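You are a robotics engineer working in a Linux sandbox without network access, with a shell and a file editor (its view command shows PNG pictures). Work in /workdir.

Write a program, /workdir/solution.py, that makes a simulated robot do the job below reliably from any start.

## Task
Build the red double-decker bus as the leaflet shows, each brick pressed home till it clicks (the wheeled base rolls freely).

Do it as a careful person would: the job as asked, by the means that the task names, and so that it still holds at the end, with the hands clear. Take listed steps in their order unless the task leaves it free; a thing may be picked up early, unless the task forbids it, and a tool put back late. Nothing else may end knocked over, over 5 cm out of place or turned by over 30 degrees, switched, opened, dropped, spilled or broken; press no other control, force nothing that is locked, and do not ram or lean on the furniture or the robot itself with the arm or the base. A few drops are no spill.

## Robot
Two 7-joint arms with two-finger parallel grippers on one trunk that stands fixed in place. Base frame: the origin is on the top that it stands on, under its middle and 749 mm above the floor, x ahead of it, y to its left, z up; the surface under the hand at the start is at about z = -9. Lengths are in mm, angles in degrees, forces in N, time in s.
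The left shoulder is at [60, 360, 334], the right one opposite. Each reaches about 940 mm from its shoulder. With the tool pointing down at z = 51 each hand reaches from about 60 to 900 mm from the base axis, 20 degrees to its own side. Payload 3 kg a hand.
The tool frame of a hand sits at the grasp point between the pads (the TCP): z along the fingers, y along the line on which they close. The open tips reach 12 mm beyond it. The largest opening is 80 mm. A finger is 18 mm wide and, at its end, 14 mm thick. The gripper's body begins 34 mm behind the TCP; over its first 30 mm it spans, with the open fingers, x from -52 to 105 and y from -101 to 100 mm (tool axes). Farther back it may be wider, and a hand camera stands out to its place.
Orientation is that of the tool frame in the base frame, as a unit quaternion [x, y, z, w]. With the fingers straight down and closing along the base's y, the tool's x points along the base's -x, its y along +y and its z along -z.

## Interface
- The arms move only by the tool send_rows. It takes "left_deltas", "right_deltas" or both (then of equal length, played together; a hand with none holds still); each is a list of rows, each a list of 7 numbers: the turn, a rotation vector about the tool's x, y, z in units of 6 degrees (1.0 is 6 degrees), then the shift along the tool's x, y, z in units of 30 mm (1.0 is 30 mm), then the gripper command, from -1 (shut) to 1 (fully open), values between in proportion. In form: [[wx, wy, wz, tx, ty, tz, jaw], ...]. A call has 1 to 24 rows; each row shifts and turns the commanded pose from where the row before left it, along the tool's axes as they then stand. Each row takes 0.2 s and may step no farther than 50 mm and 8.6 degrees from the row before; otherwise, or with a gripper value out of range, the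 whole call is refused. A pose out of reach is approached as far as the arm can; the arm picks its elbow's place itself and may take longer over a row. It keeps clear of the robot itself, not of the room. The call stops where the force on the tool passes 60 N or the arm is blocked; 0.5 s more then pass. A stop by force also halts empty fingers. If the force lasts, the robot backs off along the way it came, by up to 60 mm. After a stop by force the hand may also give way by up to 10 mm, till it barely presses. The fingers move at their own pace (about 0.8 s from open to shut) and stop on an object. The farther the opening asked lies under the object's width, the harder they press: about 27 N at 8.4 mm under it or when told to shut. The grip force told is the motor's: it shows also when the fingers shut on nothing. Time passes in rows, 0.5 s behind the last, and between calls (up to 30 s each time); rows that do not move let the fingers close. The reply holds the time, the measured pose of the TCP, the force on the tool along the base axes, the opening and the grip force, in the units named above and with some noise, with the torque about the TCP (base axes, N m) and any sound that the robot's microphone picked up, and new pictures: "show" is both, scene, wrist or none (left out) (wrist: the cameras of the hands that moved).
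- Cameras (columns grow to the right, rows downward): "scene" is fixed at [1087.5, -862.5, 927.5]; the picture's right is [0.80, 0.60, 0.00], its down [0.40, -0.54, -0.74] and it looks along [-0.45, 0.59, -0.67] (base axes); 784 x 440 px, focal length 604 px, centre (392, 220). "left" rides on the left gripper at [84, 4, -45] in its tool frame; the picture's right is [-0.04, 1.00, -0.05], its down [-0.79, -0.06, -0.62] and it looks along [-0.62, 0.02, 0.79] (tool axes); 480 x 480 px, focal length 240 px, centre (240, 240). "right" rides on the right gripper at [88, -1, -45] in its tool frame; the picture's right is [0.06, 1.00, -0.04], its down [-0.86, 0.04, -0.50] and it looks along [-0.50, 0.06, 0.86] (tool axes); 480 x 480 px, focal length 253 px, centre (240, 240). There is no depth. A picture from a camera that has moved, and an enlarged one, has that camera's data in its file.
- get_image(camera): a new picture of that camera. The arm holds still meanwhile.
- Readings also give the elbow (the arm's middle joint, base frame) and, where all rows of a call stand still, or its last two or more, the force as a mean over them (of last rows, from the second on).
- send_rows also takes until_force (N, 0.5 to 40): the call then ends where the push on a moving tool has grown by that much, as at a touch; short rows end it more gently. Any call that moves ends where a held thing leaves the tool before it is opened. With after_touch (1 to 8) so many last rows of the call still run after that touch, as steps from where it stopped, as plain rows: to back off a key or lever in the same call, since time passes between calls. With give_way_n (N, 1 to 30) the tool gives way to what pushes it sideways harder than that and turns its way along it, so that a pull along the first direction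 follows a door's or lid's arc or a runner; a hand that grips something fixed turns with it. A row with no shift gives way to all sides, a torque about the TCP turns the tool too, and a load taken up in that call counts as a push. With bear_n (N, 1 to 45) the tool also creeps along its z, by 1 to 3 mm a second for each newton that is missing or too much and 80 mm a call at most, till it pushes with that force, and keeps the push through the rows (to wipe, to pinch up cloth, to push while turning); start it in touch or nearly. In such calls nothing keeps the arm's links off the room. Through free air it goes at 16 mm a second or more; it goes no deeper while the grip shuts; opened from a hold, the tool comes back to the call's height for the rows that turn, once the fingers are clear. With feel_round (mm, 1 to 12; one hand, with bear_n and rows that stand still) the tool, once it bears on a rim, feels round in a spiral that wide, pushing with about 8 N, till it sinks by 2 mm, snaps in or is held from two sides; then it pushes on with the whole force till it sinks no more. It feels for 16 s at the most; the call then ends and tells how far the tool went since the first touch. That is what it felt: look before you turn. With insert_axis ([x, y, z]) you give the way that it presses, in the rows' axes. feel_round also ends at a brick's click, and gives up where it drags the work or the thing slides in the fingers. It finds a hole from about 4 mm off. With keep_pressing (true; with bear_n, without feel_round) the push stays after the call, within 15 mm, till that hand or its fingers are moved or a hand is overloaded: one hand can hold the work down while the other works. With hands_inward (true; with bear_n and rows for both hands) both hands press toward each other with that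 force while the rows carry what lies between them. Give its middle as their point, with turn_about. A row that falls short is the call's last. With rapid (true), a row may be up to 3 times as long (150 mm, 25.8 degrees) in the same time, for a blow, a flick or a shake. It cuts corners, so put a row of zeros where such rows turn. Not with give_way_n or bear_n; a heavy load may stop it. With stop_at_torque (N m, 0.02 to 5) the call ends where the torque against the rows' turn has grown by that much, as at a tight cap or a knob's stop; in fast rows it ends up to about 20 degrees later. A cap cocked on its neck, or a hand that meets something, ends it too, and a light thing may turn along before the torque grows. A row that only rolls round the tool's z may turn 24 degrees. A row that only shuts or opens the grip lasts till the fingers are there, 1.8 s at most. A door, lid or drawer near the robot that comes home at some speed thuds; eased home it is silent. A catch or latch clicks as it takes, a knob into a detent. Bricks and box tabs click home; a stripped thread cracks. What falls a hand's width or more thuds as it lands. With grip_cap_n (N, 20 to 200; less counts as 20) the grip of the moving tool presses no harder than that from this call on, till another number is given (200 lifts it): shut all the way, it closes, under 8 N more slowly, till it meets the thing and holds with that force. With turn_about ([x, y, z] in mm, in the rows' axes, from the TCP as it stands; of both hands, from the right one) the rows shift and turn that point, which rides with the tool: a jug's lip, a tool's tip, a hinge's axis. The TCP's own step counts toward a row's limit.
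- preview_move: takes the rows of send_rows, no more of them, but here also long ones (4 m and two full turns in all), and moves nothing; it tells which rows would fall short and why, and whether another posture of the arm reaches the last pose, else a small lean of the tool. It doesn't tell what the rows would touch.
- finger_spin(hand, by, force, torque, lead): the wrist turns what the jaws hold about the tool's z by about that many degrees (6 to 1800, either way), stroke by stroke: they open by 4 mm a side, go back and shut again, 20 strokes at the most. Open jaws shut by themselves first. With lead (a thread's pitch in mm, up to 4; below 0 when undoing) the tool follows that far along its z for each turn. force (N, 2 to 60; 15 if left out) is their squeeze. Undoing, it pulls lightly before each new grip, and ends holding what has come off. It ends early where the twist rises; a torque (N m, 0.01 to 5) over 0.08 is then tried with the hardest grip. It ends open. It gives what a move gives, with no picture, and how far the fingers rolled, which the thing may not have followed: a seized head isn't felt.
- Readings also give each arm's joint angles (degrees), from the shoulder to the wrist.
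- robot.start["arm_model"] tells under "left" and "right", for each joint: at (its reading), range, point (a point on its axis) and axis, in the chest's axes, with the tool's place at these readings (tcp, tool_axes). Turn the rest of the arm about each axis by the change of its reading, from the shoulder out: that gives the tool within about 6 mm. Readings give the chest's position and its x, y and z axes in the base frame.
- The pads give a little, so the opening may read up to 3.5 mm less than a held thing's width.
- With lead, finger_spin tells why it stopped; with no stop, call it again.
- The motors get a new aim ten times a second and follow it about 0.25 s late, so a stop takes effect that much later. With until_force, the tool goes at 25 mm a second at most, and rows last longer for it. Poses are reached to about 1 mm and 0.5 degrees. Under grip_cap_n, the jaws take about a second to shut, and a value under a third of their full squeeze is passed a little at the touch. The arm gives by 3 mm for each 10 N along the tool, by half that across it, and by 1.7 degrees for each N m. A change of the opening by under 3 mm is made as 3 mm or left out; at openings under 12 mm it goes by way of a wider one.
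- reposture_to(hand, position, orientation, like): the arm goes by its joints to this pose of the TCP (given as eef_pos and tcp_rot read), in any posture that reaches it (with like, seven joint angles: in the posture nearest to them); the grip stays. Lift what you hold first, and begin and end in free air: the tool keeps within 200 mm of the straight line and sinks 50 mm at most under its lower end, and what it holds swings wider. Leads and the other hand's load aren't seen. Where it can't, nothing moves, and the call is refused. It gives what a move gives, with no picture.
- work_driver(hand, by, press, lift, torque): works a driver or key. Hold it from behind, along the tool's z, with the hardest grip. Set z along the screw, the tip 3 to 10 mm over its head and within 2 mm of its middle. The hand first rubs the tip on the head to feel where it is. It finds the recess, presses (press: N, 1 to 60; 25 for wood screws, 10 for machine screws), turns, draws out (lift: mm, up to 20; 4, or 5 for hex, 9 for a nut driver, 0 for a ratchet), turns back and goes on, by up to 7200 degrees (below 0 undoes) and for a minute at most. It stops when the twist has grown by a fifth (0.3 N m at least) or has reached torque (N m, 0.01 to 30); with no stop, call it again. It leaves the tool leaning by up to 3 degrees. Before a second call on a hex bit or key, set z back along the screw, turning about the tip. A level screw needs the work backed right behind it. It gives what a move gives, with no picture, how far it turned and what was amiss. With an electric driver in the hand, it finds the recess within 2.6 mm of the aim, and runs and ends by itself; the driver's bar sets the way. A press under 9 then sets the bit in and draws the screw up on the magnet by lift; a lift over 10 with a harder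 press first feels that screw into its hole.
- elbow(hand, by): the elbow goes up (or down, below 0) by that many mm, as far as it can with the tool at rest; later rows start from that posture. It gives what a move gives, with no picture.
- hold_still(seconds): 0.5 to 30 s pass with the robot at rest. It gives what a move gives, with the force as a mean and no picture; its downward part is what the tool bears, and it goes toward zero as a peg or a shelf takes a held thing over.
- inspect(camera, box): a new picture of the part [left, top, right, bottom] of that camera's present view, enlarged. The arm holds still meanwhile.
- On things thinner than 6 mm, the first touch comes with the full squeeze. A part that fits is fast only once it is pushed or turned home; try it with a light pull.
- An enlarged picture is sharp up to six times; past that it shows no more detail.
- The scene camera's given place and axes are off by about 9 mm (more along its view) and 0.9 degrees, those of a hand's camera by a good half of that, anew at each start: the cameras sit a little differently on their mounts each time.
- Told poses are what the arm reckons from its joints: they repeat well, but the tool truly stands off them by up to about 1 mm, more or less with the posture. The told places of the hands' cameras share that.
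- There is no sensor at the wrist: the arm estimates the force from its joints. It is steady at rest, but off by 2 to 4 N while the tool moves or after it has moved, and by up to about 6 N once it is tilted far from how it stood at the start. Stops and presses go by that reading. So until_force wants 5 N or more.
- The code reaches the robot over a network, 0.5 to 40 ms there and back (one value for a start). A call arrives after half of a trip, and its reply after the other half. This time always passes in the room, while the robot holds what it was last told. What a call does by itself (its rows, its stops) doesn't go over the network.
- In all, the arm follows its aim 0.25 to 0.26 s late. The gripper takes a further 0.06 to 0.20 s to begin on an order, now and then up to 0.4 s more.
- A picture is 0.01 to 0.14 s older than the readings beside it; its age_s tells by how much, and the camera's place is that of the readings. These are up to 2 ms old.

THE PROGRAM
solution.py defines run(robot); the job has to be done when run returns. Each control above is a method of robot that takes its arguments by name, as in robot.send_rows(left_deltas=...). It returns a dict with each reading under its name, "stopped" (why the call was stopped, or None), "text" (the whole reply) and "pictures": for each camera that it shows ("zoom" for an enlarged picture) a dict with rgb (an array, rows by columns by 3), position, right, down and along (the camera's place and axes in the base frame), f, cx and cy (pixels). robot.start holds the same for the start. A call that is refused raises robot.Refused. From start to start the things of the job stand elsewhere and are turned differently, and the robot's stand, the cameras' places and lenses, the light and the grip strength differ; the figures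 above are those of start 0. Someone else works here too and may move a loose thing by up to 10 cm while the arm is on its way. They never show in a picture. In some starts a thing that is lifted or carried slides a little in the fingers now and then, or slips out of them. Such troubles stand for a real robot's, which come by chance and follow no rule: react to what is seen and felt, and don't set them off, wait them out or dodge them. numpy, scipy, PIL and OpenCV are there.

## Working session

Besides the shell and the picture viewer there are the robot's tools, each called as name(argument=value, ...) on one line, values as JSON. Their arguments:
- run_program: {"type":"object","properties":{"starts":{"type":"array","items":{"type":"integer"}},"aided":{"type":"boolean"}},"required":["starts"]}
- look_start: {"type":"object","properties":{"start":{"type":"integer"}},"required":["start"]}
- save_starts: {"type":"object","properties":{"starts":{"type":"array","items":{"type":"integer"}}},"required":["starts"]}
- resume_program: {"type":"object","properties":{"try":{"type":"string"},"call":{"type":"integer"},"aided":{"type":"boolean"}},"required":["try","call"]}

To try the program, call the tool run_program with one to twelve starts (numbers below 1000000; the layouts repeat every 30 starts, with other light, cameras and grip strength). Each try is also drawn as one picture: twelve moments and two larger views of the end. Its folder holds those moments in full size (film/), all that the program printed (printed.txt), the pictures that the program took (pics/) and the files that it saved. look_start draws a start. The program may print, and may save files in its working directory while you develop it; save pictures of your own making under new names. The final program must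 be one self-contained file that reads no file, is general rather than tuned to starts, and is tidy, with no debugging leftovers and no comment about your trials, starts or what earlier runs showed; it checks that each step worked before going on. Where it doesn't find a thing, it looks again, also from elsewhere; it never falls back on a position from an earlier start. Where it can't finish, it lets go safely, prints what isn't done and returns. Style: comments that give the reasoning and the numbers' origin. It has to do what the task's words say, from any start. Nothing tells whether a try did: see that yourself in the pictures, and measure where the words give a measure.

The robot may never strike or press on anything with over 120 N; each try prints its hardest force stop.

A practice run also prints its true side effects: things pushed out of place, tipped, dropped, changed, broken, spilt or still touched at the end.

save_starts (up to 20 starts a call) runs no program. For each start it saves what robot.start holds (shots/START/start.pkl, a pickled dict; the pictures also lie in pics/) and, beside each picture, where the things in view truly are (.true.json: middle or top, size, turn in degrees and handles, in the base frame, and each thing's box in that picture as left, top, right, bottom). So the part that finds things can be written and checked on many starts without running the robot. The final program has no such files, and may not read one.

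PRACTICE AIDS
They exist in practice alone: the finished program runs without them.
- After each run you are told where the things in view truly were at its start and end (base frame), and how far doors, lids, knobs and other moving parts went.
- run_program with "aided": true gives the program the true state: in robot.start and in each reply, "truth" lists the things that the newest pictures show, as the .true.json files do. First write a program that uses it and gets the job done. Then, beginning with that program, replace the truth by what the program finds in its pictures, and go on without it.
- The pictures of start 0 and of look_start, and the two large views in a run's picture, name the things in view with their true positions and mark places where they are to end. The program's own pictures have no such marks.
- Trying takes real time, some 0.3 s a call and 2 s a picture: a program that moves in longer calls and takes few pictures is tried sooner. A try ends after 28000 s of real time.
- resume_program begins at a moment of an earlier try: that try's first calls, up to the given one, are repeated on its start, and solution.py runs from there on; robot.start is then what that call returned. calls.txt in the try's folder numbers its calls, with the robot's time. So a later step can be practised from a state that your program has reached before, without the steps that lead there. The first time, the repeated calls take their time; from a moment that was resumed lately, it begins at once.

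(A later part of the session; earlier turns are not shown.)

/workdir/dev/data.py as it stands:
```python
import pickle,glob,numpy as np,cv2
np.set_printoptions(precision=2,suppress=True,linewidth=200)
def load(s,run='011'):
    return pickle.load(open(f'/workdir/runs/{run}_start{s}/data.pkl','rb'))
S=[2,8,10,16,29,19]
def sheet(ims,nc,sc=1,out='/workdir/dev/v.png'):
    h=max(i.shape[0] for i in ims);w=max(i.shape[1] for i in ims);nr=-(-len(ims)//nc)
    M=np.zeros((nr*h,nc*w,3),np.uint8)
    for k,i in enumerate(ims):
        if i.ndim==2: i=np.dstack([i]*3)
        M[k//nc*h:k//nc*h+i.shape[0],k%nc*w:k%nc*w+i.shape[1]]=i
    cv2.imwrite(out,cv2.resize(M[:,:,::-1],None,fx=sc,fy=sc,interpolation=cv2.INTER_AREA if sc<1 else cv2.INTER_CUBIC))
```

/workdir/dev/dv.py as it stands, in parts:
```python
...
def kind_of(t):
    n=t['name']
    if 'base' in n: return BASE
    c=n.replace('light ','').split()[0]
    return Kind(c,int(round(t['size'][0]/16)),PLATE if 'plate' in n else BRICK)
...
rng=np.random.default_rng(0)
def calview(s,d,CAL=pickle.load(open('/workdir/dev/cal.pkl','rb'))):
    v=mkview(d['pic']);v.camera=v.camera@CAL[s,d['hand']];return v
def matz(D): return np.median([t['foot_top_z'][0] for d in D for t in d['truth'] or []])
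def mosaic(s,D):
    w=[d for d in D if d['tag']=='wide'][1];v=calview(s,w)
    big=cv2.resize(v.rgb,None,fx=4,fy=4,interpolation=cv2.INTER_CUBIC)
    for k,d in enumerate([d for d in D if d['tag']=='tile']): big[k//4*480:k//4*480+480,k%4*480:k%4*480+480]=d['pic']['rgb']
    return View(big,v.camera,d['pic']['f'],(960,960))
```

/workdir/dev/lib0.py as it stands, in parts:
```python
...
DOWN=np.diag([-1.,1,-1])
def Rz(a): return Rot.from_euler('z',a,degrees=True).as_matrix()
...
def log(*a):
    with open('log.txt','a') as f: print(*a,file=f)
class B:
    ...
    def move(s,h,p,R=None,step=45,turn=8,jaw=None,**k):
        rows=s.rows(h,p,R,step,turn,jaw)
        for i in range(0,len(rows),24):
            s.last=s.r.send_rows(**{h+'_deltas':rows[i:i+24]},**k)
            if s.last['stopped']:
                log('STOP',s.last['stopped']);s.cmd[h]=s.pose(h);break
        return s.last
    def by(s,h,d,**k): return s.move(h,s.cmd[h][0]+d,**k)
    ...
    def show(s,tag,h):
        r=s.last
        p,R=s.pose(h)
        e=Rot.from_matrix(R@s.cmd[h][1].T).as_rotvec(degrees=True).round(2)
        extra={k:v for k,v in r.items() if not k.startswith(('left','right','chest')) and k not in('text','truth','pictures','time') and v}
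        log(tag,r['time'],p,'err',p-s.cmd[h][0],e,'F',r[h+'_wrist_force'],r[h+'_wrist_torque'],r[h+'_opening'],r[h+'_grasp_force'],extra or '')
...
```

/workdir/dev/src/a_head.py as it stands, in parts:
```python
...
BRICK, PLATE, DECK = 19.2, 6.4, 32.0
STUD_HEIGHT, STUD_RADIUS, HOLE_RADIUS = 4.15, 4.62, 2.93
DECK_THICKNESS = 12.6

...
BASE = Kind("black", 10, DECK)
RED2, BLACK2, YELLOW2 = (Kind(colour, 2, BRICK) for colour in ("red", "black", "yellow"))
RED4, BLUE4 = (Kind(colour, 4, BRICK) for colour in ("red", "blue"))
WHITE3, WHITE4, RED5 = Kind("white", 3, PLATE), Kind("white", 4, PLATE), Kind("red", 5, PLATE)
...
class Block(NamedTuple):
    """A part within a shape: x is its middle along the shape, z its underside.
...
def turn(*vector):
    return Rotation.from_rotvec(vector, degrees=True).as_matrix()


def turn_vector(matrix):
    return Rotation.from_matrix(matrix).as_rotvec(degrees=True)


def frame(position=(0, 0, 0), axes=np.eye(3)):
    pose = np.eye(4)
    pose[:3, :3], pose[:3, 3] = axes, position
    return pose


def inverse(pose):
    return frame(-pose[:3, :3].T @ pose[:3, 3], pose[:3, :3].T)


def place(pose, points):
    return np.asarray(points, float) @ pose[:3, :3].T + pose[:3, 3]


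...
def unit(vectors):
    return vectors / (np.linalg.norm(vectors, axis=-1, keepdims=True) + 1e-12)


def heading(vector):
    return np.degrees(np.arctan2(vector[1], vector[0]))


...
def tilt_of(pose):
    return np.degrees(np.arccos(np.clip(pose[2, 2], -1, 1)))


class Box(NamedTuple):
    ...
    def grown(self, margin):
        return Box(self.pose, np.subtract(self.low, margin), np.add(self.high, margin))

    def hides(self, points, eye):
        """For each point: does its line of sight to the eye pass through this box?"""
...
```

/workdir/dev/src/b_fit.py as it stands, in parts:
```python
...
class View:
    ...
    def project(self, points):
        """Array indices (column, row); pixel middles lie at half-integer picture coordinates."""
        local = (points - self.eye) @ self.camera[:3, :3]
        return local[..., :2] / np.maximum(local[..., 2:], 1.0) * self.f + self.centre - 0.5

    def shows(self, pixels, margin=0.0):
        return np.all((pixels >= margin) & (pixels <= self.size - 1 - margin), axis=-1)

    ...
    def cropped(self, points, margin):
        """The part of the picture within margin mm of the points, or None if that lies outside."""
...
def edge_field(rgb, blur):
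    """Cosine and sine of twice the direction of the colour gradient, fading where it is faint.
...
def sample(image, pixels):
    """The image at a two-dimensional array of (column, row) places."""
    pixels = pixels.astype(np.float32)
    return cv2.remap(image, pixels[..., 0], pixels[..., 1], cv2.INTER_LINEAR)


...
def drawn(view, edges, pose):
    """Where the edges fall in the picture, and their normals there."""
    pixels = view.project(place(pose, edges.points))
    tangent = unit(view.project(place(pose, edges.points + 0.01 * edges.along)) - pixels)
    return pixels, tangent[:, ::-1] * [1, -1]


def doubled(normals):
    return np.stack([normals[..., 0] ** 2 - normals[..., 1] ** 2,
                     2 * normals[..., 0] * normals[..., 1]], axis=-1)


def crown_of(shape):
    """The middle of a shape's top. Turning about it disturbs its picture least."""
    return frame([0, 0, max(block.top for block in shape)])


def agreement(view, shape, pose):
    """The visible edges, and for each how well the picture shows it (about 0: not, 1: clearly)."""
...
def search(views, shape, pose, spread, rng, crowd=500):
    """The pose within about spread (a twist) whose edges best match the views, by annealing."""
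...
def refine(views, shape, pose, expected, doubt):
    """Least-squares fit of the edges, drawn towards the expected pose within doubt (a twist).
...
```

View /workdir/dev/v.png

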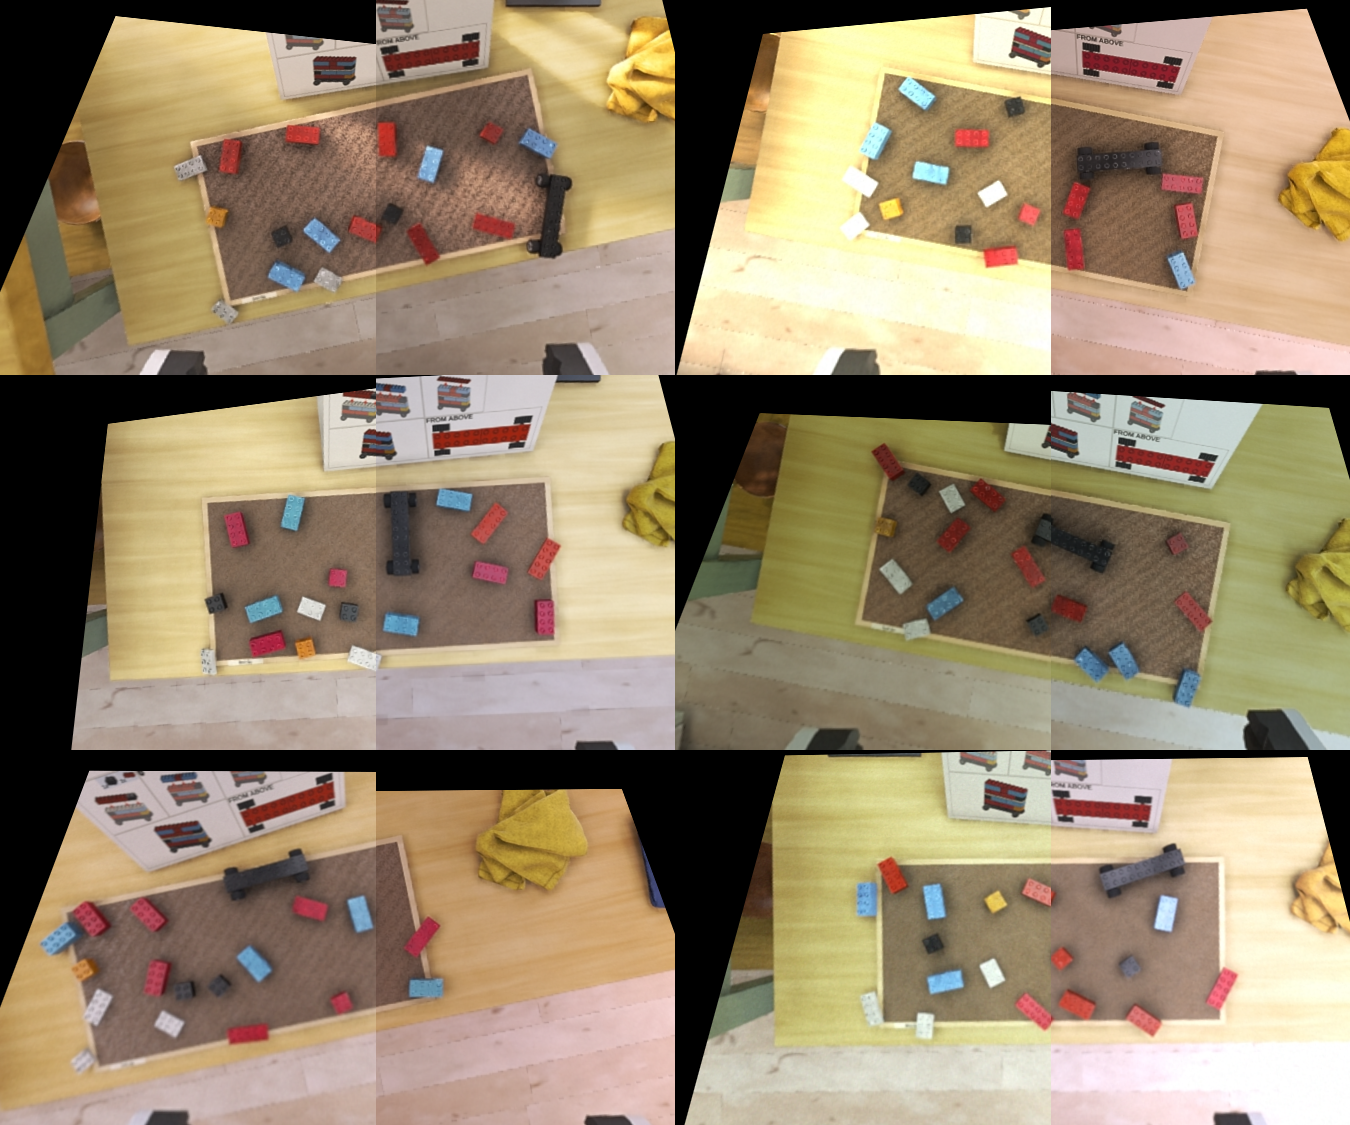

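```bash
cd /workdir/dev; sed -i 's/^DECK_THICKNESS = 12.6/DECK_THICKNESS = 10.6/' src/a_head.py; cat > src/c_find.py <<'E'

# ---------------------------------------------------------------- finding things
MAT_WEAVE = np.array([305.0, 665.0])
MAT_RIM, MAT_THICKNESS = 12.0, 9.0
BOARD_WIDTH, BOARD_HEIGHT, BOARD_LEAN = 420.0, 300.0, 30.0


def find_outline(views, weights, contrast, points, inward, centre, spread, rng):
    """Finds a large, level-standing outline across which a mix of log colours (weights) drops.

    Searches x, y, heading and size. Comparing at several distances from the outline
    lets the search home in from far off. Returns its pose, size factor and mark (0 to 1)."""
    images = []
    for view in views:
        image = cv2.GaussianBlur(np.log(view.rgb + np.float32(10)) @ np.float32(weights), (0, 0), 0.8)
        image[[0, -1]] = image[:, [0, -1]] = np.nan
        for box in view.blockers:
            cv2.fillConvexPoly(image, cv2.convexHull(view.project(box.corners()).astype(np.int32)), np.nan)
        images.append(image)
    pairs = np.vstack([points + side * step * inward for side in (1, -1) for step in (3, 7, 14, 28)])
    best = np.array([[centre[0], centre[1], 0.0, 1.0]])
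    for stage in range(9):
        count = 6000 if stage < 2 else 800
        tries = np.vstack([best, best[rng.integers(len(best), size=count)]
                           + rng.normal(size=(count, 4)) * spread * (1 if stage == 0 else 0.25 * 0.6 ** stage)])
        tries[:, 3] = np.clip(tries[:, 3], 0.9, 1.1)
        flat = (tries[:, :1] + 1j * tries[:, 1:2]
                + tries[:, 3:] * np.exp(1j * np.radians(tries[:, 2:3])) * (pairs[:, 0] + 1j * pairs[:, 1]))
        world = np.dstack([flat.real, flat.imag, np.broadcast_to(pairs[:, 2] + centre[2], flat.shape)])
        marks, counted = 0, 0
        for view, image in zip(views, images):
            inner, outer = np.hsplit(sample(image, np.clip(view.project(world), 0, view.size - 1)), 2)
            marks = marks + np.nansum(np.tanh((inner - outer) / contrast), axis=1)
            counted = counted + np.isfinite(inner - outer).sum(axis=1)
        order = np.argsort(-marks)[:max(5, 30 - 5 * stage)]
        best = tries[order]
    x, y, yaw, size = best[0]
    return frame([x, y, centre[2]], turn(0, 0, yaw)), size, marks[order[0]] / max(1, counted[order[0]])


def find_mat(views, level, rng):
    """The mat as a box whose pose lies on its top; its weave is darker than its rim and the table."""
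    run = np.linspace(-0.9, 0.9, 12)
    sides = [(np.insert([along], axis, sign), np.insert([0.0], axis, -sign))
             for axis in (0, 1) for sign in (-1, 1) for along in run]
    points, inward = (np.c_[np.array(column), np.zeros(len(sides))] for column in zip(*sides))
    pose, size, mark = find_outline(views, [-0.5, -0.5, 0], 0.3, points * np.r_[MAT_WEAVE / 2, 0], inward,
                                    [540, -50, level], [50, 170, 11, 0.04], rng)
    half = MAT_WEAVE / 2 * size + MAT_RIM
    return Box(pose, np.r_[-half, -MAT_THICKNESS], np.r_[half, 0]), mark


def find_board(views, mat, rng):
    """The leaflet's board as a box; it stands behind the mat, and is bluer than the wooden table."""
    lean = turn(0, -BOARD_LEAN, 0)
    foot = [([0, y, 0], [0, 0, 1]) for y in np.linspace(-0.47, 0.47, 24) * BOARD_WIDTH]
    flanks = [([0, sign * BOARD_WIDTH / 2, z], [0, -sign, 0]) for sign in (-1, 1) for z in range(10, 110, 12)]
    points, inward = (np.array(column) @ lean.T for column in zip(*foot, *flanks))
    behind = place(mat.pose, [mat.low[0] - 55, 0, -MAT_THICKNESS])
    pose, size, mark = find_outline(views, [-0.5, -0.5, 1.3], 0.15, points, inward, behind, [30, 90, 11, 0.04], rng)
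    half = BOARD_WIDTH / 2 * size
    return Box(pose @ frame(axes=lean), np.array([-40, -half, -10]), np.array([0, half, BOARD_HEIGHT * size])), mark


# Parts that can be told apart by their form alone.
FORMS = (BASE, RED2, RED4, WHITE3, WHITE4, RED5)
SURVEY_MARGIN = 140.0


def candidates(view, mat):
    """Rough places of parts that lie studs up: rows of mark, index in FORMS, x, y and heading.

    The picture is redrawn as a plan, in which each stud is a ring. A part is a grid of
    rings within a rectangle; that pattern is slid over the plan at every fifth degree."""
    level, fine, coarse = mat.pose[2, 3], 2 / 3, 2.0
    low = mat.corners().min(axis=0)[:2] - SURVEY_MARGIN
    high = mat.corners().max(axis=0)[:2] + SURVEY_MARGIN
    count = np.ceil((high - low) / coarse).astype(int)
    x, y = np.meshgrid(*(low[k] + (np.arange(3 * count[k]) - 1) * fine for k in (0, 1)))
    plan = sample(view.rgb, view.project(np.dstack([x, y, np.full_like(x, level + BRICK)])))
    x, y = np.meshgrid(*[np.arange(-8, 9) * fine] * 2)
    band = (np.hypot(x, y) > HOLE_RADIUS - 1) & (np.hypot(x, y) < STUD_RADIUS + 0.5)
    ring = doubled(unit(np.dstack([x, y]))) * band[..., None] / band.sum()
    field = edge_field(plan, 0.9)
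    rings = sum(cv2.filter2D(field[..., k], -1, ring[..., k]) for k in (0, 1))
    rings = cv2.dilate(rings, cv2.getStructuringElement(cv2.MORPH_ELLIPSE, (5, 5)))[1::3, 1::3].copy()
    lines = cv2.resize(edge_field(plan, 1.8), tuple(count), interpolation=cv2.INTER_AREA)

    rows = []
    for yaw in range(0, 180, 5):
        axes = turn(0, 0, yaw)[:2, :2]
        corners = np.array(list(product(*zip(low, high)))) @ axes
        origin, size = axes @ corners.min(axis=0), tuple((np.ptp(corners, axis=0) / coarse).astype(int))

        def turned(image, height):
            # A plan at another height is the same plan, scaled about the spot below the camera.
            gain = (view.eye[2] - level - BRICK) / (view.eye[2] - level - height)
            shift = (view.eye[:2] + gain * (origin - view.eye[:2]) - low) / coarse
            return cv2.warpAffine(image, np.c_[gain * axes, shift], size,
                                  flags=cv2.INTER_LINEAR | cv2.WARP_INVERSE_MAP)

        crosswise = lines @ np.float32(doubled(axes[:, 0]))
        maps = {height: (turned(rings, height + STUD_HEIGHT), turned(crosswise, height))
                for height in (PLATE, BRICK, DECK)}
        for index, kind in enumerate(FORMS):
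            studs, ends, spans = [], [], []
            for number in (kind.studs, 2):
                cells = np.arange(8 * number + 1)
                studs.append((cells % 8 == 4) / number)
                ends.append((cells % (8 * number) == 0) / 2)
                spans.append(np.ones(len(cells)) / len(cells))
            ring_map, line_map = maps[kind.height]
            marks = (cv2.sepFilter2D(ring_map, -1, *studs)
                     + 0.25 * cv2.sepFilter2D(line_map, -1, ends[0], spans[1])
                     - 0.35 * cv2.sepFilter2D(line_map, -1, spans[0], ends[1]))
            for row, column in np.argwhere((marks > 0.33) & (marks == cv2.dilate(marks, np.ones((5, 5))))):
                rows.append((marks[row, column], index, *(origin + axes @ [column, row] * coarse), yaw))
    return np.array(sorted(rows, reverse=True)).reshape(-1, 5)

E
cat > t5.py <<'E'
from dv import *
ims=[];MB={}
for s in S:
    D=load(s)['D'];z=matz(D)
    v=[calview(s,d) for d in D if d['tag']=='wide']
    t0=time.time();mat,m=find_mat(v,z,rng);bd,m2=find_board(v,mat,rng);t1=time.time()
    print(s,mat.pose[:3,3],round(heading(mat.pose[:,0]),2),mat.high,round(m,2),'|',bd.pose[:3,3],round(heading(bd.pose[:,0]),2),bd.high,round(m2,2),round(t1-t0,1))
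    M=mosaic(s,D);c=candidates(M,mat);print(len(c),round(time.time()-t1,1))
    MB[s]=mat,bd,c
    T={tuple(t['centre']):t for d in D for t in d['truth'] or []}
    r=[]
    for t in T.values():
        k=kind_of(t);i=[j for j,f in enumerate(FORMS) if f[1:]==k[1:]][0]
        q=c[(c[:,1]==i)&(np.hypot(*(c[:,2:4]-t['centre'][:2]).T)<9)]
        r.append((round(q[0,0],2) if len(q) else 0,str(k),t['tilt']))
    print('   ',len(T),[(float(a),b,c) for a,b,c in sorted(r)[:5]])
    X,Y=np.mgrid[-200:200:1.2,-400:400:1.2];P=place(mat.pose,np.dstack([X,Y,X*0]))
    im=sample(M.rgb,M.project(P));im[(abs(abs(X)-mat.high[0])<.6)&(Y%20<8)|(abs(abs(Y)-mat.high[1])<.6)&(X%20<8)]=(0,0,255);ims.append(im)
sheet(ims[:4],2);pickle.dump(MB,open('mb.pkl','wb')) if 0 else None
E
python3 t5.py
```

```text
2 [523.73   9.64   1.  ] 12.22 [167.44 350.9    0.  ] 0.78 | [316.04  17.57  -8.  ] 9.0 [  0.   210.66 300.94] 0.95 1.1
5768 1.5
    16 [(0.0, 'black 2x10 base', 9), (0.38, 'blue 2x4 brick', 0), (0.62, 'white 2x3 plate', 18), (0.67, 'black 2x2 brick', 0), (0.72, 'white 2x4 plate', 12)]
8 [512.78 -28.13   3.  ] -10.61 [167.6  351.25   0.  ] 0.78 | [305.06  54.48  -6.  ] -9.06 [  0.   210.34 300.49] 0.79 1.0
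4943 1.4
    16 [(0.46, 'white 2x3 plate', 0), (0.46, 'white 2x4 plate', 0), (0.47, 'white 2x3 plate', 0), (0.76, 'black 2x10 base', 0), (0.76, 'blue 2x4 brick', 0)]
10 [541.84  11.86   1.  ] 3.61 [168.08 352.3    0.  ] 0.89 | [320.81 107.51  -8.  ] 5.53 [  0.   211.66 302.38] 0.88 1.0
6090 1.3
    16 [(0.5, 'white 2x3 plate', 28), (0.7, 'black 2x10 base', 0), (0.76, 'black 2x2 brick', 0), (0.82, 'black 2x2 brick', 0), (0.88, 'red 2x4 brick', 0)]
16 [547.6  -14.89   2.  ] -10.78 [166.97 349.88   0.  ] 0.8 | [339.52 114.46  -7.  ] -10.74 [  0.   210.2  300.28] 0.98 1.0
6367 1.5
    16 [(0.7, 'black 2x10 base', 0), (0.75, 'black 2x2 brick', 0), (0.76, 'red 2x4 brick', 0), (0.79, 'black 2x2 brick', 0), (0.82, 'red 2x2 brick', 0)]
29 [ 558.38 -256.78    3.  ] 12.01 [167.41 350.85   0.  ] 0.73 | [ 326.86 -262.1    -6.  ] 17.83 [  0.   212.09 302.98] 0.94 1.0
7202 1.4
    16 [(0.63, 'white 2x3 plate', 12), (0.74, 'black 2x2 brick', 0), (0.78, 'black 2x2 brick', 0), (0.84, 'black 2x10 base', 0), (0.84, 'yellow 2x2 brick', 0)]
19 [533.35   1.59   6.  ] 0.46 [166.97 349.89   0.  ] 0.77 | [298.8    3.65  -3.  ] -4.06 [  0.   211.03 301.47] 0.86 1.0
5950 1.2
    16 [(0.71, 'blue 2x4 brick', 19), (0.74, 'black 2x10 base', 0), (0.74, 'white 2x4 plate', 15), (0.78, 'white 2x3 plate', 0), (0.87, 'black 2x2 brick', 0)]
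```

View /workdir/dev/v.png

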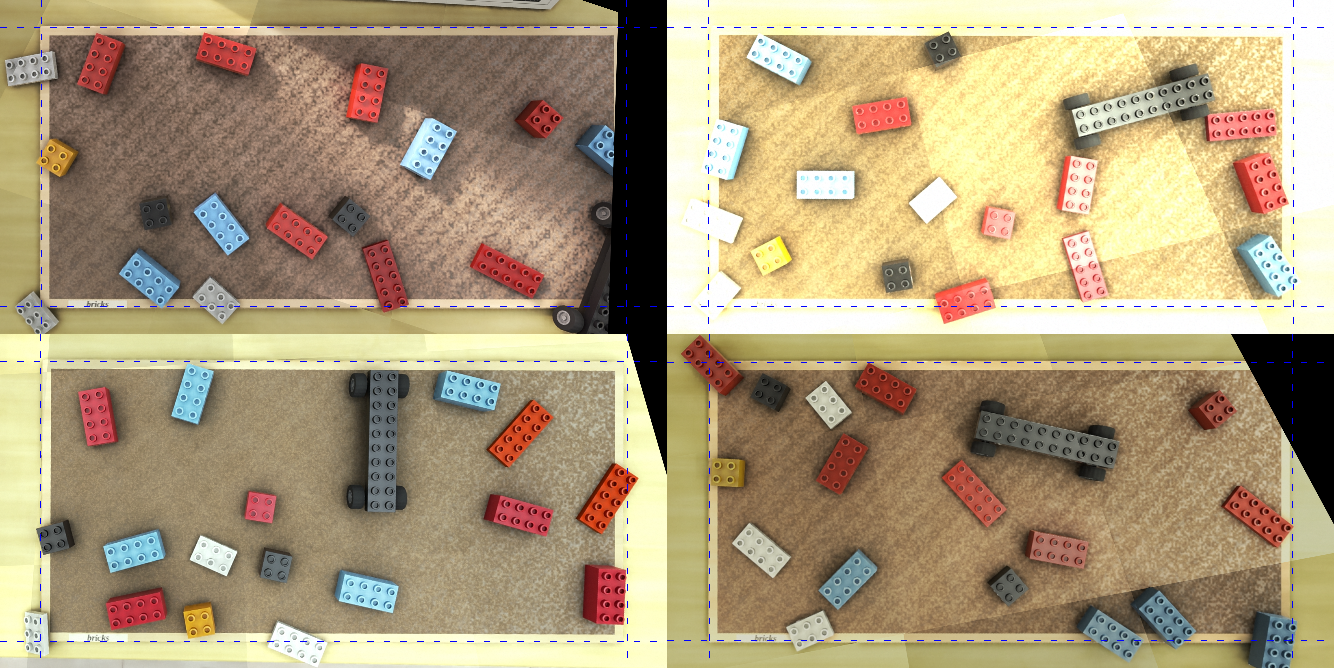

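```bash
cd /workdir/dev; sed -i 's/^MAT_WEAVE = .*/MAT_WEAVE = np.array([316.0, 676.0])/' src/c_find.py; cat >> src/c_find.py <<'E'

@dataclass(eq=False)
class Thing:
    """A loose part, or the bus as far as it is built."""
    shape: tuple
    pose: np.ndarray

    @property
    def kind(self):
        return self.shape[0].kind

    @property
    def middle(self):
        return self.hull().corners().mean(axis=0)

    def hull(self):
        half = np.array([self.kind.length, WIDTH]) / 2
        return Box(self.pose, np.r_[-half, 0], np.r_[half, crown_of(self.shape)[2, 3] + STUD_HEIGHT])


class Match(NamedTuple):
    pose: np.ndarray
    covariance: np.ndarray
    mark: float       # how well the picture shows the shape there; above 0.7 for most true matches
    evidence: float   # grows with the length of the edges that are borne out


def match(view, shape, pose, spread, doubt, rng, crowd=500):
    """Finds the shape near a pose: searched within spread, then fitted within doubt."""
    view = view.cropped(Thing(shape, pose).hull().corners(), 8 + 3 * max(spread[:3]))
    if view is None:
        return Match(pose, np.eye(6), 0.0, 0.0)
    found, covariance = refine([view], shape, search([view], shape, pose, spread, rng, crowd), pose, doubt)
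    edges, marks = agreement(view, shape, found)
    if len(marks) < 120:
        return Match(pose, np.eye(6), 0.0, 0.0)
    # Where the picture is burnt out, a missing edge says little.
    brightest = sample(view.rgb, drawn(view, edges, found)[0][None])[0].min(axis=1)
    weights = np.where((brightest > 243) & (marks < 0.3) & (edges.sort != BODY_EDGE), 0.1, 1.0)
    return Match(found, covariance, np.average(marks, weights=weights), (marks - 0.35) @ weights)


def tint(views, points):
    """Redness and yellowness (log colour ratios) of the points, over the views that show them."""
    tints = []
    for view in views:
        pixels = view.project(points)
        shown = view.shows(pixels)
        for box in view.blockers:
            shown &= ~box.hides(points, view.eye)
        tints.append(-np.diff(np.log(sample(view.rgb, pixels[None])[0][shown] + 10.0), axis=1))
    return np.median(np.vstack(tints + [np.zeros((1, 2))]), axis=0)


def grid_in(box, step):
    """Points all through a box, its faces included, at most step apart."""
    lines = [np.linspace(a, b, int(np.ceil((b - a) / step)) + 1) for a, b in zip(box.low, box.high)]
    return place(box.pose, np.stack(np.meshgrid(*lines), axis=-1).reshape(-1, 3))


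def coloured(form, redness, yellowness):
    """The kind with this form and tint; the tint is taken against the mat's, which cancels a colour cast."""
    if form == RED4:
        return RED4 if redness > 0 else BLUE4
    if form == RED2:
        return YELLOW2 if yellowness > 0.3 else RED2 if redness > 0.12 else BLACK2
    return form


def recognise(sharp, wide, mat, rng, forms=FORMS):
    """The parts that lie studs up, clearest first, from enlarged (sharp) and plain (wide) views."""
    rows = []
    for number, view in enumerate(sharp):
        rough = candidates(view, mat)
        for box in view.blockers:
            rough = rough[~box.hides(np.c_[rough[:, 2:4], np.full(len(rough), mat.pose[2, 3] + 12)], view.eye)]
        rows.append(np.c_[rough, np.full(len(rough), number)])
    rows = np.vstack(rows)
    rows = rows[np.argsort(-rows[:, 0])]
    rows = rows[np.isin(rows[:, 1], [FORMS.index(form) for form in forms])]
    mat_tint = tint(wide, grid_in(mat.grown([-20, -20, 0]), 25))
    things, misses = [], 0
    while len(rows) and misses < 12:
        offset = ((rows[0, 2:4] - rows[:, 2:4]) @ [1, 1j]) * np.exp(-1j * np.radians(rows[:, 4]))
        lengths = np.array([form.length for form in FORMS])[rows[:, 1].astype(int)]
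        rivals = rows[(abs(offset.real) < lengths / 2) & (abs(offset.imag) < 14)]
        results = []
        for first in np.unique(rivals[:, 1], return_index=True)[1]:
            _, index, x, y, yaw, number = rivals[first]
            shape = (Block(FORMS[int(index)]),)
            pose = frame([x, y, mat.pose[2, 3]], turn(0, 0, yaw))
            fits = [match(sharp[int(number)], shape, pose, [1.5, 1.5, 0, 9, 9, 3], [9, 9, 1, 20, 20, 9], rng, 300)]
            fits += [match(view, shape, fits[0].pose, [1.5, 1.5, 0, 2, 2, 1], [9, 9, 1, 5, 5, 9], rng, 100)
                     for view in sharp if view is not sharp[int(number)]]
            fits = [(fit, view) for fit, view in zip(fits, sorted(sharp, key=lambda v: v is not sharp[int(number)]))
                    if fit.mark > 0.45]
            if fits:
                results.append((sum(fit.evidence for fit, _ in fits), shape, fits))
        if not results:
            misses += 1
            rows = rows[abs(offset) > 12]
            continue
        _, shape, fits = max(results, key=lambda result: result[0])
        thing = Thing(shape, fits[0][0].pose)
        colour = tint(wide, grid_in(thing.hull().grown([-5, -5, -4]), 4)) - mat_tint
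        thing.shape = (Block(coloured(thing.kind, *colour)),)
        thing.info = (colour, [round(float(f.mark), 2) for f, _ in fits], sorted([int(r[0]) for r in results])[-2:])
        things.append(thing)
        hull = thing.hull().grown(10)
        local = place(inverse(hull.pose), np.c_[rows[:, 2:4], np.full(len(rows), thing.middle[2])])
        rows = rows[np.any(abs(local[:, :2]) > hull.high[:2], axis=1) & (abs(offset) > 6)]
    return things

E
cat > t6.py <<'E'
from dv import *
from collections import defaultdict
col=defaultdict(list)
for s in S:
    D=load(s)['D'];z=matz(D)
    v=[calview(s,d) for d in D if d['tag']=='wide']
    mat,m=find_mat(v,z,rng);bd,m2=find_board(v,mat,rng);t1=time.time()
    M=mosaic(s,D);M.blockers=[bd]
    th=recognise([M],v,mat,rng)
    print(s,len(th),round(time.time()-t1,1),mat.high)
    T=list({tuple(t['centre']):t for d in D for t in d['truth'] or []}.values())
    for q in th:
        t=min(T,key=lambda t:np.linalg.norm(q.middle-t['centre']));e=np.linalg.norm(q.middle-t['centre'])
        if e<25: col[kind_of(t).colour].append(q.info[0])
        if (e>3 or kind_of(t)!=q.kind or t['tilt']>2 or tilt_of(q.pose)>4) and not(q.kind==RED5 and e>25 and q.info[1][0]>.6): print('   ',q.kind,q.middle,round(tilt_of(q.pose)),q.info,'|',kind_of(t),round(e,1),t['tilt'])
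for k,v in col.items(): print(k,np.min(v,0),np.max(v,0))
E
python3 t6.py
```

```text
2 18 6.2 [169.93 349.85   0.  ]
    white 2x4 plate [ 485.76 -368.93    6.09] 13 (array([-0.16, -0.11]), [0.83], [248, 324]) | white 2x4 plate 1.5 12
    white 2x3 plate [ 770.34 -300.66    6.29] 18 (array([-0.18, -0.08]), [0.78], [138, 215]) | white 2x3 plate 5.2 18
    blue 2x4 brick [628.16 347.85  12.68] 5 (array([-0.16, -0.12]), [0.58], [72, 85]) | black 2x10 base 51.4 9
8 18 6.2 [169.72 349.4    0.  ]
    red 2x5 plate [647.44  47.96   8.31] 1 (array([ 0.55, -0.27]), [0.59], [140, 196]) | red 2x4 brick 97.9 0
    white 2x4 plate [ 511.74 -378.      8.38] 11 (array([-0.2 , -0.25]), [0.6], [88, 91]) | white 2x4 plate 1.1 0
10 18 6.5 [170.55 351.18   0.  ]
    white 2x3 plate [ 720.27 -333.37    6.3 ] 28 (array([-0.16, -0.09]), [0.73], [114, 192]) | white 2x3 plate 1.9 28
16 18 6.5 [169.38 348.68   0.  ]
29 19 6.2 [169.68 349.32   0.  ]
    white 2x3 plate [ 769.01 -581.21    7.74] 12 (array([-0.16, -0.12]), [0.68], [107, 166]) | white 2x3 plate 3.3 12
    black 2x2 brick [ 303.95 -238.48   16.22] 21 (array([-0.06, -0.06]), [0.48], [40]) | black 2x10 base 100.0 0
19 18 6.2 [169.54 349.03   0.  ]
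    white 2x4 plate [434.5  -21.45  11.32] 11 (array([ 0.46, -0.02]), [0.68], [213, 215]) | red 2x4 brick 7.2 0
    blue 2x4 brick [ 448.78 -363.14   16.81] 19 (array([-0.44, -0.39]), [0.78], [212, 299]) | blue 2x4 brick 4.8 19
    white 2x4 plate [ 666.02 -356.32   10.65] 15 (array([-0.13, -0.12]), [0.76], [172, 258]) | white 2x4 plate 4.3 15
blue [-0.63 -0.39] [-0.29 -0.24]
red [ 0.43 -0.55] [1.08 0.2 ]
white [-0.21 -0.25] [-0.13 -0.08]
yellow [0.02 0.49] [0.26 0.75]
black [-0.22 -0.21] [-0.12 -0.14]
```

```bash
cd /workdir; cat dev/lib0.py > solution.py; cat >> solution.py <<'E'
def run(robot):
    b=B(robot);D=[]
    for h,spots in (('left',[(610,130,0),(600,40,-70)]),('right',[(440,-250,0),(470,-70,90)])):
        for x,y,a in spots:
            R=Rz(a)@DOWN
            b.move(h,[x,y,120],R,jaw=-.2);b.move(h,[x,y,25],R,step=20);b.by(h,[0,0,0]);b.show('over',h)
            r0=b.last
            off=b.pose(h)[0]-b.cmd[h][0]
            for d in [(0,0,8),(0,0,3),(0,0,-2),(-2,0,-2),(-4,0,-2),(-2,2,-2),(-2,-2,-2),(-2,0,3)]:
                b.move(h,np.array([x,y,0])+d,step=2);b.by(h,[0,0,0]);D.append((h,r0,b.last,b.cmd[h][0]+off,b.cmd[h][1]))
            b.show('pr',h)
            b.move(h,[x,y,25],R,step=20)
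            b.move(h,[x,y,120],R)
        b.move(h,[x,y,25],R,step=20)
        for st in (1.5,5):
            b.move(h,[x,y,0],R,step=st,until_force=6);b.show('touch',h)
            b.last=robot.hold_still(seconds=1);b.show('hold',h)
            b.by(h,[0,0,2]);b.show('up2',h)
            b.by(h,[0,0,10]);b.show('up',h)
        b.move(h,[x,y,120],R,show='wrist')
        b.move(h,[400,480 if h=='left' else -480,380],DOWN)
    log(robot.preview_move(right_deltas=[[0,0,0,-30,0,0,1]]))
    pickle.dump((D,robot.start['arm_model'],robot.start['chest position']),open('stiff.pkl','wb'))
E
```

```text
(no output)
```

run_program(starts=[0], aided=true)

```text
start 0: the program ran to its end; ended at 117 s after 107 calls; force stops 0; side effects: none; picture: runs/012_start0/film.png
truly, at the start (base frame, mm): black wheeled base middle [528.0, -22.0, 18.0], turned 165.0 degrees; red two-by-four brick middle [531.0, 188.0, 11.0], turned -144.0 degrees; red two-by-four brick middle [368.0, -188.0, 11.0], turned -65.0 degrees; yellow two-by-two brick middle [370.0, -83.0, 11.0], turned 42.0 degrees; black two-by-two brick middle [381.0, -384.0, 11.0], turned -126.0 degrees; light blue two-by-four brick middle [410.0, 177.0, 11.0], turned -37.0 degrees; light blue two-by-four brick middle [690.0, 216.0, 11.0], turned 97.0 degrees; white two-by-three building plate middle [478.0, -379.0, 5.0], turned -92.0 degrees; white two-by-four building plate middle [557.0, -161.0, 5.0], turned -92.0 degrees; white two-by-three building plate middle [649.0, -325.0, 5.0], turned -51.0 degrees; red two-by-four brick middle [365.0, -316.0, 11.0], turned 21.0 degrees; red two-by-four brick middle [437.0, 111.0, 11.0], turned -15.0 degrees; black two-by-two brick middle [478.0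, -144.0, 11.0], turned 42.0 degrees; light blue two-by-four brick middle [609.0, -213.0, 11.0], turned 43.0 degrees; red two-by-two brick middle [531.0, -302.0, 11.0], turned 132.0 degrees; light blue two-by-four brick middle [611.0, -401.0, 11.0], turned -131.0 degrees
truly, at the end (base frame, mm): black wheeled base middle [528.0, -22.0, 18.0], turned 165.0 degrees; red two-by-four brick middle [532.0, 188.0, 11.0], turned -144.0 degrees; red two-by-four brick middle [369.0, -188.0, 11.0], turned -65.0 degrees; yellow two-by-two brick middle [371.0, -83.0, 11.0], turned 42.0 degrees; black two-by-two brick middle [381.0, -384.0, 11.0], turned -126.0 degrees; light blue two-by-four brick middle [411.0, 177.0, 11.0], turned -37.0 degrees; light blue two-by-four brick middle [691.0, 216.0, 11.0], turned 97.0 degrees; white two-by-three building plate middle [479.0, -379.0, 5.0], turned -92.0 degrees; white two-by-four building plate middle [558.0, -161.0, 5.0], turned -92.0 degrees; white two-by-three building plate middle [649.0, -325.0, 5.0], turned -51.0 degrees; red two-by-four brick middle [366.0, -316.0, 11.0], turned 21.0 degrees; red two-by-four brick middle [438.0, 111.0, 11.0], turned -15.0 degrees; black two-by-two brick middle [478.0, -144.0, 11.0], turned 42.0 degrees; light blue two-by-four brick middle [609.0, -213.0, 11.0], turned 43.0 degrees; red two-by-two brick middle [531.0, -302.0, 11.0], turned 132.0 degrees; light blue two-by-four brick middle [611.0, -401.0, 11.0], turned -131.0 degrees
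```

```bash
cd /workdir; d=$(ls -d runs/*|tail -1); echo $d; cut -c1-500 $d/log.txt; cat > dev/t7.py <<E
from dv import *
from scipy.optimize import nnls
D,AM,ch=pickle.load(open('/workdir/$d/stiff.pkl','rb'))
E
cat >> dev/t7.py <<'E'
def jac(m,q):
    T=np.eye(4);ax=[];pt=[]
    for a,p,q0,qq in zip(m['axis'],m['point'],m['at'],q):
        ax.append(T[:3,:3]@a);pt.append(place(T,p))
        R=turn(*(np.array(a)*(qq-q0)));T=T@frame(p-R@p,R)
    tcp=place(T,m['tcp'])
    return np.vstack([np.cross(ax,tcp-np.array(pt)).T/1000,np.array(ax).T]),tcp
A=[];B=[]
for h,r0,r,cp,cR in D:
    J,tcp=jac(AM[h],r[h+'_joint angles'])
    w=np.r_[r[h+'_wrist_force'],r[h+'_wrist_torque']]-np.r_[r0[h+'_wrist_force'],r0[h+'_wrist_torque']]
    R=Rotation.from_quat(r[h+'_tcp_rot']).as_matrix();R0=Rotation.from_quat(r0[h+'_tcp_rot']).as_matrix()
    d=np.r_[r[h+'_eef_pos']-cp,turn_vector(R@R0.T)*3]
    A.append((J*(J.T@w))*np.array([1000]*3+[57.3*3]*3)[:,None]);B.append(d)
x,res=nnls(np.vstack(A),np.concatenate(B));print(1/(x+1e-9),res/np.sqrt(len(B)*6))
for a,b,dd in list(zip(A,B,D))[2::5]: print(b,a@x,dd[2][dd[0]+'_wrist_force'])
print(tcp+ch,r[h+'_eef_pos'])
E
cd dev; python3 t7.py
```

```text
runs/012_start0
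over 3.8 [609.6 130.2  25.3] err [-0.4  0.2  0.3] [ 0.11 -0.11  0.11] F [-0.7, -1.4, 1.3] [0.09, -0.07, -0.02] 32.2 0.1 
pr 18.6 [610.1 129.7  13.1] err [ 2.1 -0.3 10.1] [ 0.11 -0.34  0.11] F [-1.5, 1.8, 22.3] [0.21, 0.34, -0.02] 32.2 0.0 
over 25.3 [599.9  40.1  25.5] err [-0.1  0.1  0.5] [-0.06  0.32  0.11] F [-0.5, -0.3, 0.9] [0.08, -0.12, 0.06] 32.2 0.0 
pr 40.1 [601.1  40.2  13.1] err [ 3.1  0.2 10.1] [0.07 0.09 0.2 ] F [-0.6, 2.7, 20.5] [0.13, 0.03, 0.1] 31.9 0.1 
STOP stopped in row 11 (left hand): the force on the tool changed by as much as was asked; the commanded pose now lies on the row's line, as far along as the tool got
touch 46.5 [599.7  40.2  13. ] err [0. 0. 0.] [0. 0. 0.] F [-0.9, -0.1, 0.5] [0.16, -0.1, 0.18] 32.2 0.1 {'stopped': "stopped in row 11 (left hand): the force on the tool changed by as much as was asked; the commanded pose now lies on the row's line, as far along as the tool got", 'stopped in row 11 (left hand)': "the force on the tool changed by as much as was asked; the commanded pose now lies on the row's line, as far along as the tool got"}
hold 48.0 [599.7  40.2  13.1] err [0.  0.  0.1] [0. 0. 0.] F [-0.8, 0.0, 0.3] [0.16, -0.1, 0.18] 32.2 0.0 
up2 48.7 [599.6  40.2  15.2] err [-0.1  0.   0.2] [0. 0. 0.] F [0.1, 0.0, 0.0] [0.17, -0.06, 0.02] 32.2 0.1 
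up 49.5 [599.1  39.8  24.9] err [-0.6 -0.4 -0.1] [-0.09  0.07  0.  ] F [-0.2, -1.3, -0.1] [0.23, 0.09, 0.03] 32.2 0.0 
STOP stopped in row 5 (left hand): the force on the tool changed by as much as was asked; the commanded pose now lies on the row's line, as far along as the tool got
touch 50.9 [600.6  40.   12.9] err [0. 0. 0.] [0. 0. 0.] F [-1.4, -0.1, 2.3] [0.06, -0.11, 0.06] 32.2 0.2 {'stopped': "stopped in row 5 (left hand): the force on the tool changed by as much as was asked; the commanded pose now lies on the row's line, as far along as the tool got", 'stopped in row 5 (left hand)': "the force on the tool changed by as much as was asked; the commanded pose now lies on the row's line, as far along as the tool got"}
hold 52.5 [599.6  39.5  13. ] err [-1.  -0.5  0.1] [0. 0. 0.] F [-0.6, -0.2, 1.3] [0.02, 0.06, 0.05] 32.2 0.1 
up2 53.2 [599.7  39.8  15.5] err [-0.9 -0.2  0.6] [0. 0. 0.] F [-0.9, -1.2, 1.3] [0.09, -0.1, 0.01] 32.2 0.2 
up 53.9 [599.3  39.7  24.2] err [-1.3 -0.3 -0.7] [-0.09  0.07  0.  ] F [-0.8, -1.1, -0.2] [0.32, -0.04, -0.13] 32.2 0.0 
over 62.5 [ 440.2 -250.6   24.9] err [ 0.2 -0.6 -0.1] [ 0.11 -0.11  0.  ] F [-0.4, -0.3, 0.7] [0.04, -0.01, 0.16] 32.2 0.1 
pr 77.4 [ 440.4 -250.7   12. ] err [ 2.4 -0.7  9. ] [ 0.   -0.23  0.  ] F [-1.2, -4.0, 26.8] [-0.02, 0.14, 0.2] 32.2 0.0 
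over 84.6 [469.4 -70.7  24.7] err [-0.6 -0.7 -0.3] [-0.08 -0.08  0.  ] F [-0.8, -0.7, 0.5] [0.11, -0.2, 0.07] 32.2 0.0 
pr 99.5 [470.5 -69.8  12.1] err [2.5 0.2 9.1] [-0.   -0.16  0.  ] F [-2.9, -4.1, 24.7] [-0.24, 0.01, 0.2] 32.5 1.5 
STOP stopped in row 11 (right hand): the force on the tool changed by as much as was asked; the commanded pose now lies on the row's line, as far along as the tool got
touch 105.7 [470.2 -70.8  12.2] err [0. 0. 0.] [0. 0. 0.] F [-0.8, 0.4, 0.3] [-0.18, 0.01, 0.22] 32.2 0.1 {'stopped': "stopped in row 11 (right hand): the force on the tool changed by as much as was asked; the commanded pose now lies on the row's line, as far along as the tool got", 'stopped in row 11 (right hand)': "the force on the tool changed by as much as was asked; the commanded pose now lies on the row's line, as far along as the tool got"}
hold 107.2 [470.3 -70.9  12.2] err [ 0.1 -0.1  0. ] [0. 0. 0.] F [-0.8, 0.5, 0.3] [-0.18, 0.01, 0.23] 32.2 0.0 
up2 107.9 [470.3 -70.9  14.3] err [ 0.1 -0.1  0.1] [0. 0. 0.] F [-1.2, 0.9, -0.3] [-0.24, -0.06, 0.07] 32.2 0.0 
up 108.7 [469.9 -70.7  23.8] err [-0.3  0.1 -0.4] [ 0.    0.   -0.08] F [-1.1, -0.6, 0.1] [-0.09, -0.01, -0.01] 32.2 0.0 
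STOP stopped in row 5 (right hand): the force on the tool changed by as much as was asked; the commanded pose now lies on the row's line, as far along as the tool got
touch 110.2 [470.2 -69.7  12.1] err [0. 0. 0.] [0. 0. 0.] F [-0.8, -0.4, 1.2] [0.11, -0.17, 0.06] 32.2 0.0 {'stopped': "stopped in row 5 (right hand): the force on the tool changed by as much as was asked; the commanded pose now lies on the row's line, as far along as the tool got", 'stopped in row 5 (right hand)': "the force on the tool changed by as much as was asked; the commanded pose now lies on the row's line, as far along as the tool got"}
hold 111.7 [470.2 -69.7  12.2] err [0.  0.  0.1] [0. 0. 0.] F [-1.0, -0.3, 0.6] [0.11, -0.2, 0.05] 32.2 0.5 
up2 112.4 [469.6 -70.2  14.2] err [-0.6 -0.5  0.1] [0. 0. 0.] F [-1.3, -0.8, -0.7] [0.12, -0.2, -0.07] 32.2 0.1 
up 113.1 [470.1 -69.7  24. ] err [-0.1  0.  -0.1] [0. 0. 0.] F [-0.3, -1.0, -1.0] [0.22, -0.09, -0.13] 32.2 0.0 
{'stopped': None, 'text': 'right hand would fall short: row 1 (row 1: the arm is stretched; short by 489.0 mm and 0.0 degrees; no clear posture reaches the last pose from here)', 'right hand would fall short': 'row 1 (row 1: the arm is stretched; short by 489.0 mm and 0.0 degrees; no clear posture reaches the last pose from here)', 'truth': [{'name': 'black wheeled base', 'centre': [528.0, -22.0, 18.0], 'size': [160.0, 58.0, 36.0], 'yaw': 165.0, 'tilt': 0, 'foot_top_z': [0.0, 36.0]}, {'name': 'r
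[2.12e+04 6.65e+02 1.31e+03 1.00e+09 4.22e+01 1.00e+09 1.00e+09] 2.3663194282581816
[ 0.4  -0.4  14.7  -0.    0.34  0.  ] [ 5.8  -1.74 11.52 -0.67 -2.85  1.1 ] [-12.7, 4.8, 36.1]
[ 2.5  -0.5   9.8   0.   -0.69 -0.  ] [ 4.61 -0.51  8.32  0.05 -2.55 -0.02] [-1.5, 1.8, 22.3]
[ 5.2   0.1  14.6   0.37 -0.68  0.28] [ 6.3  -1.93 12.48 -0.17 -3.91 -0.58] [-0.8, 4.3, 30.8]
[ 0.1  -0.1   9.1  -0.34  0.   -0.  ] [ 3.5   0.85  4.43  0.37 -1.9   0.25] [-8.1, -2.6, 26.4]
[ 2.2   1.9  14.1  -0.34  0.   -0.  ] [ 6.18  2.4   8.19  0.72 -3.5   1.18] [-6.5, 1.4, 40.9]
[ 3.1   0.8  14.4   0.24 -0.24  0.  ] [ 6.46  2.83 10.83  1.16 -3.78  0.71] [-7.2, -7.0, 37.8]
[470.67 -70.75  11.71] [470.5, -69.8, 12.1]
```

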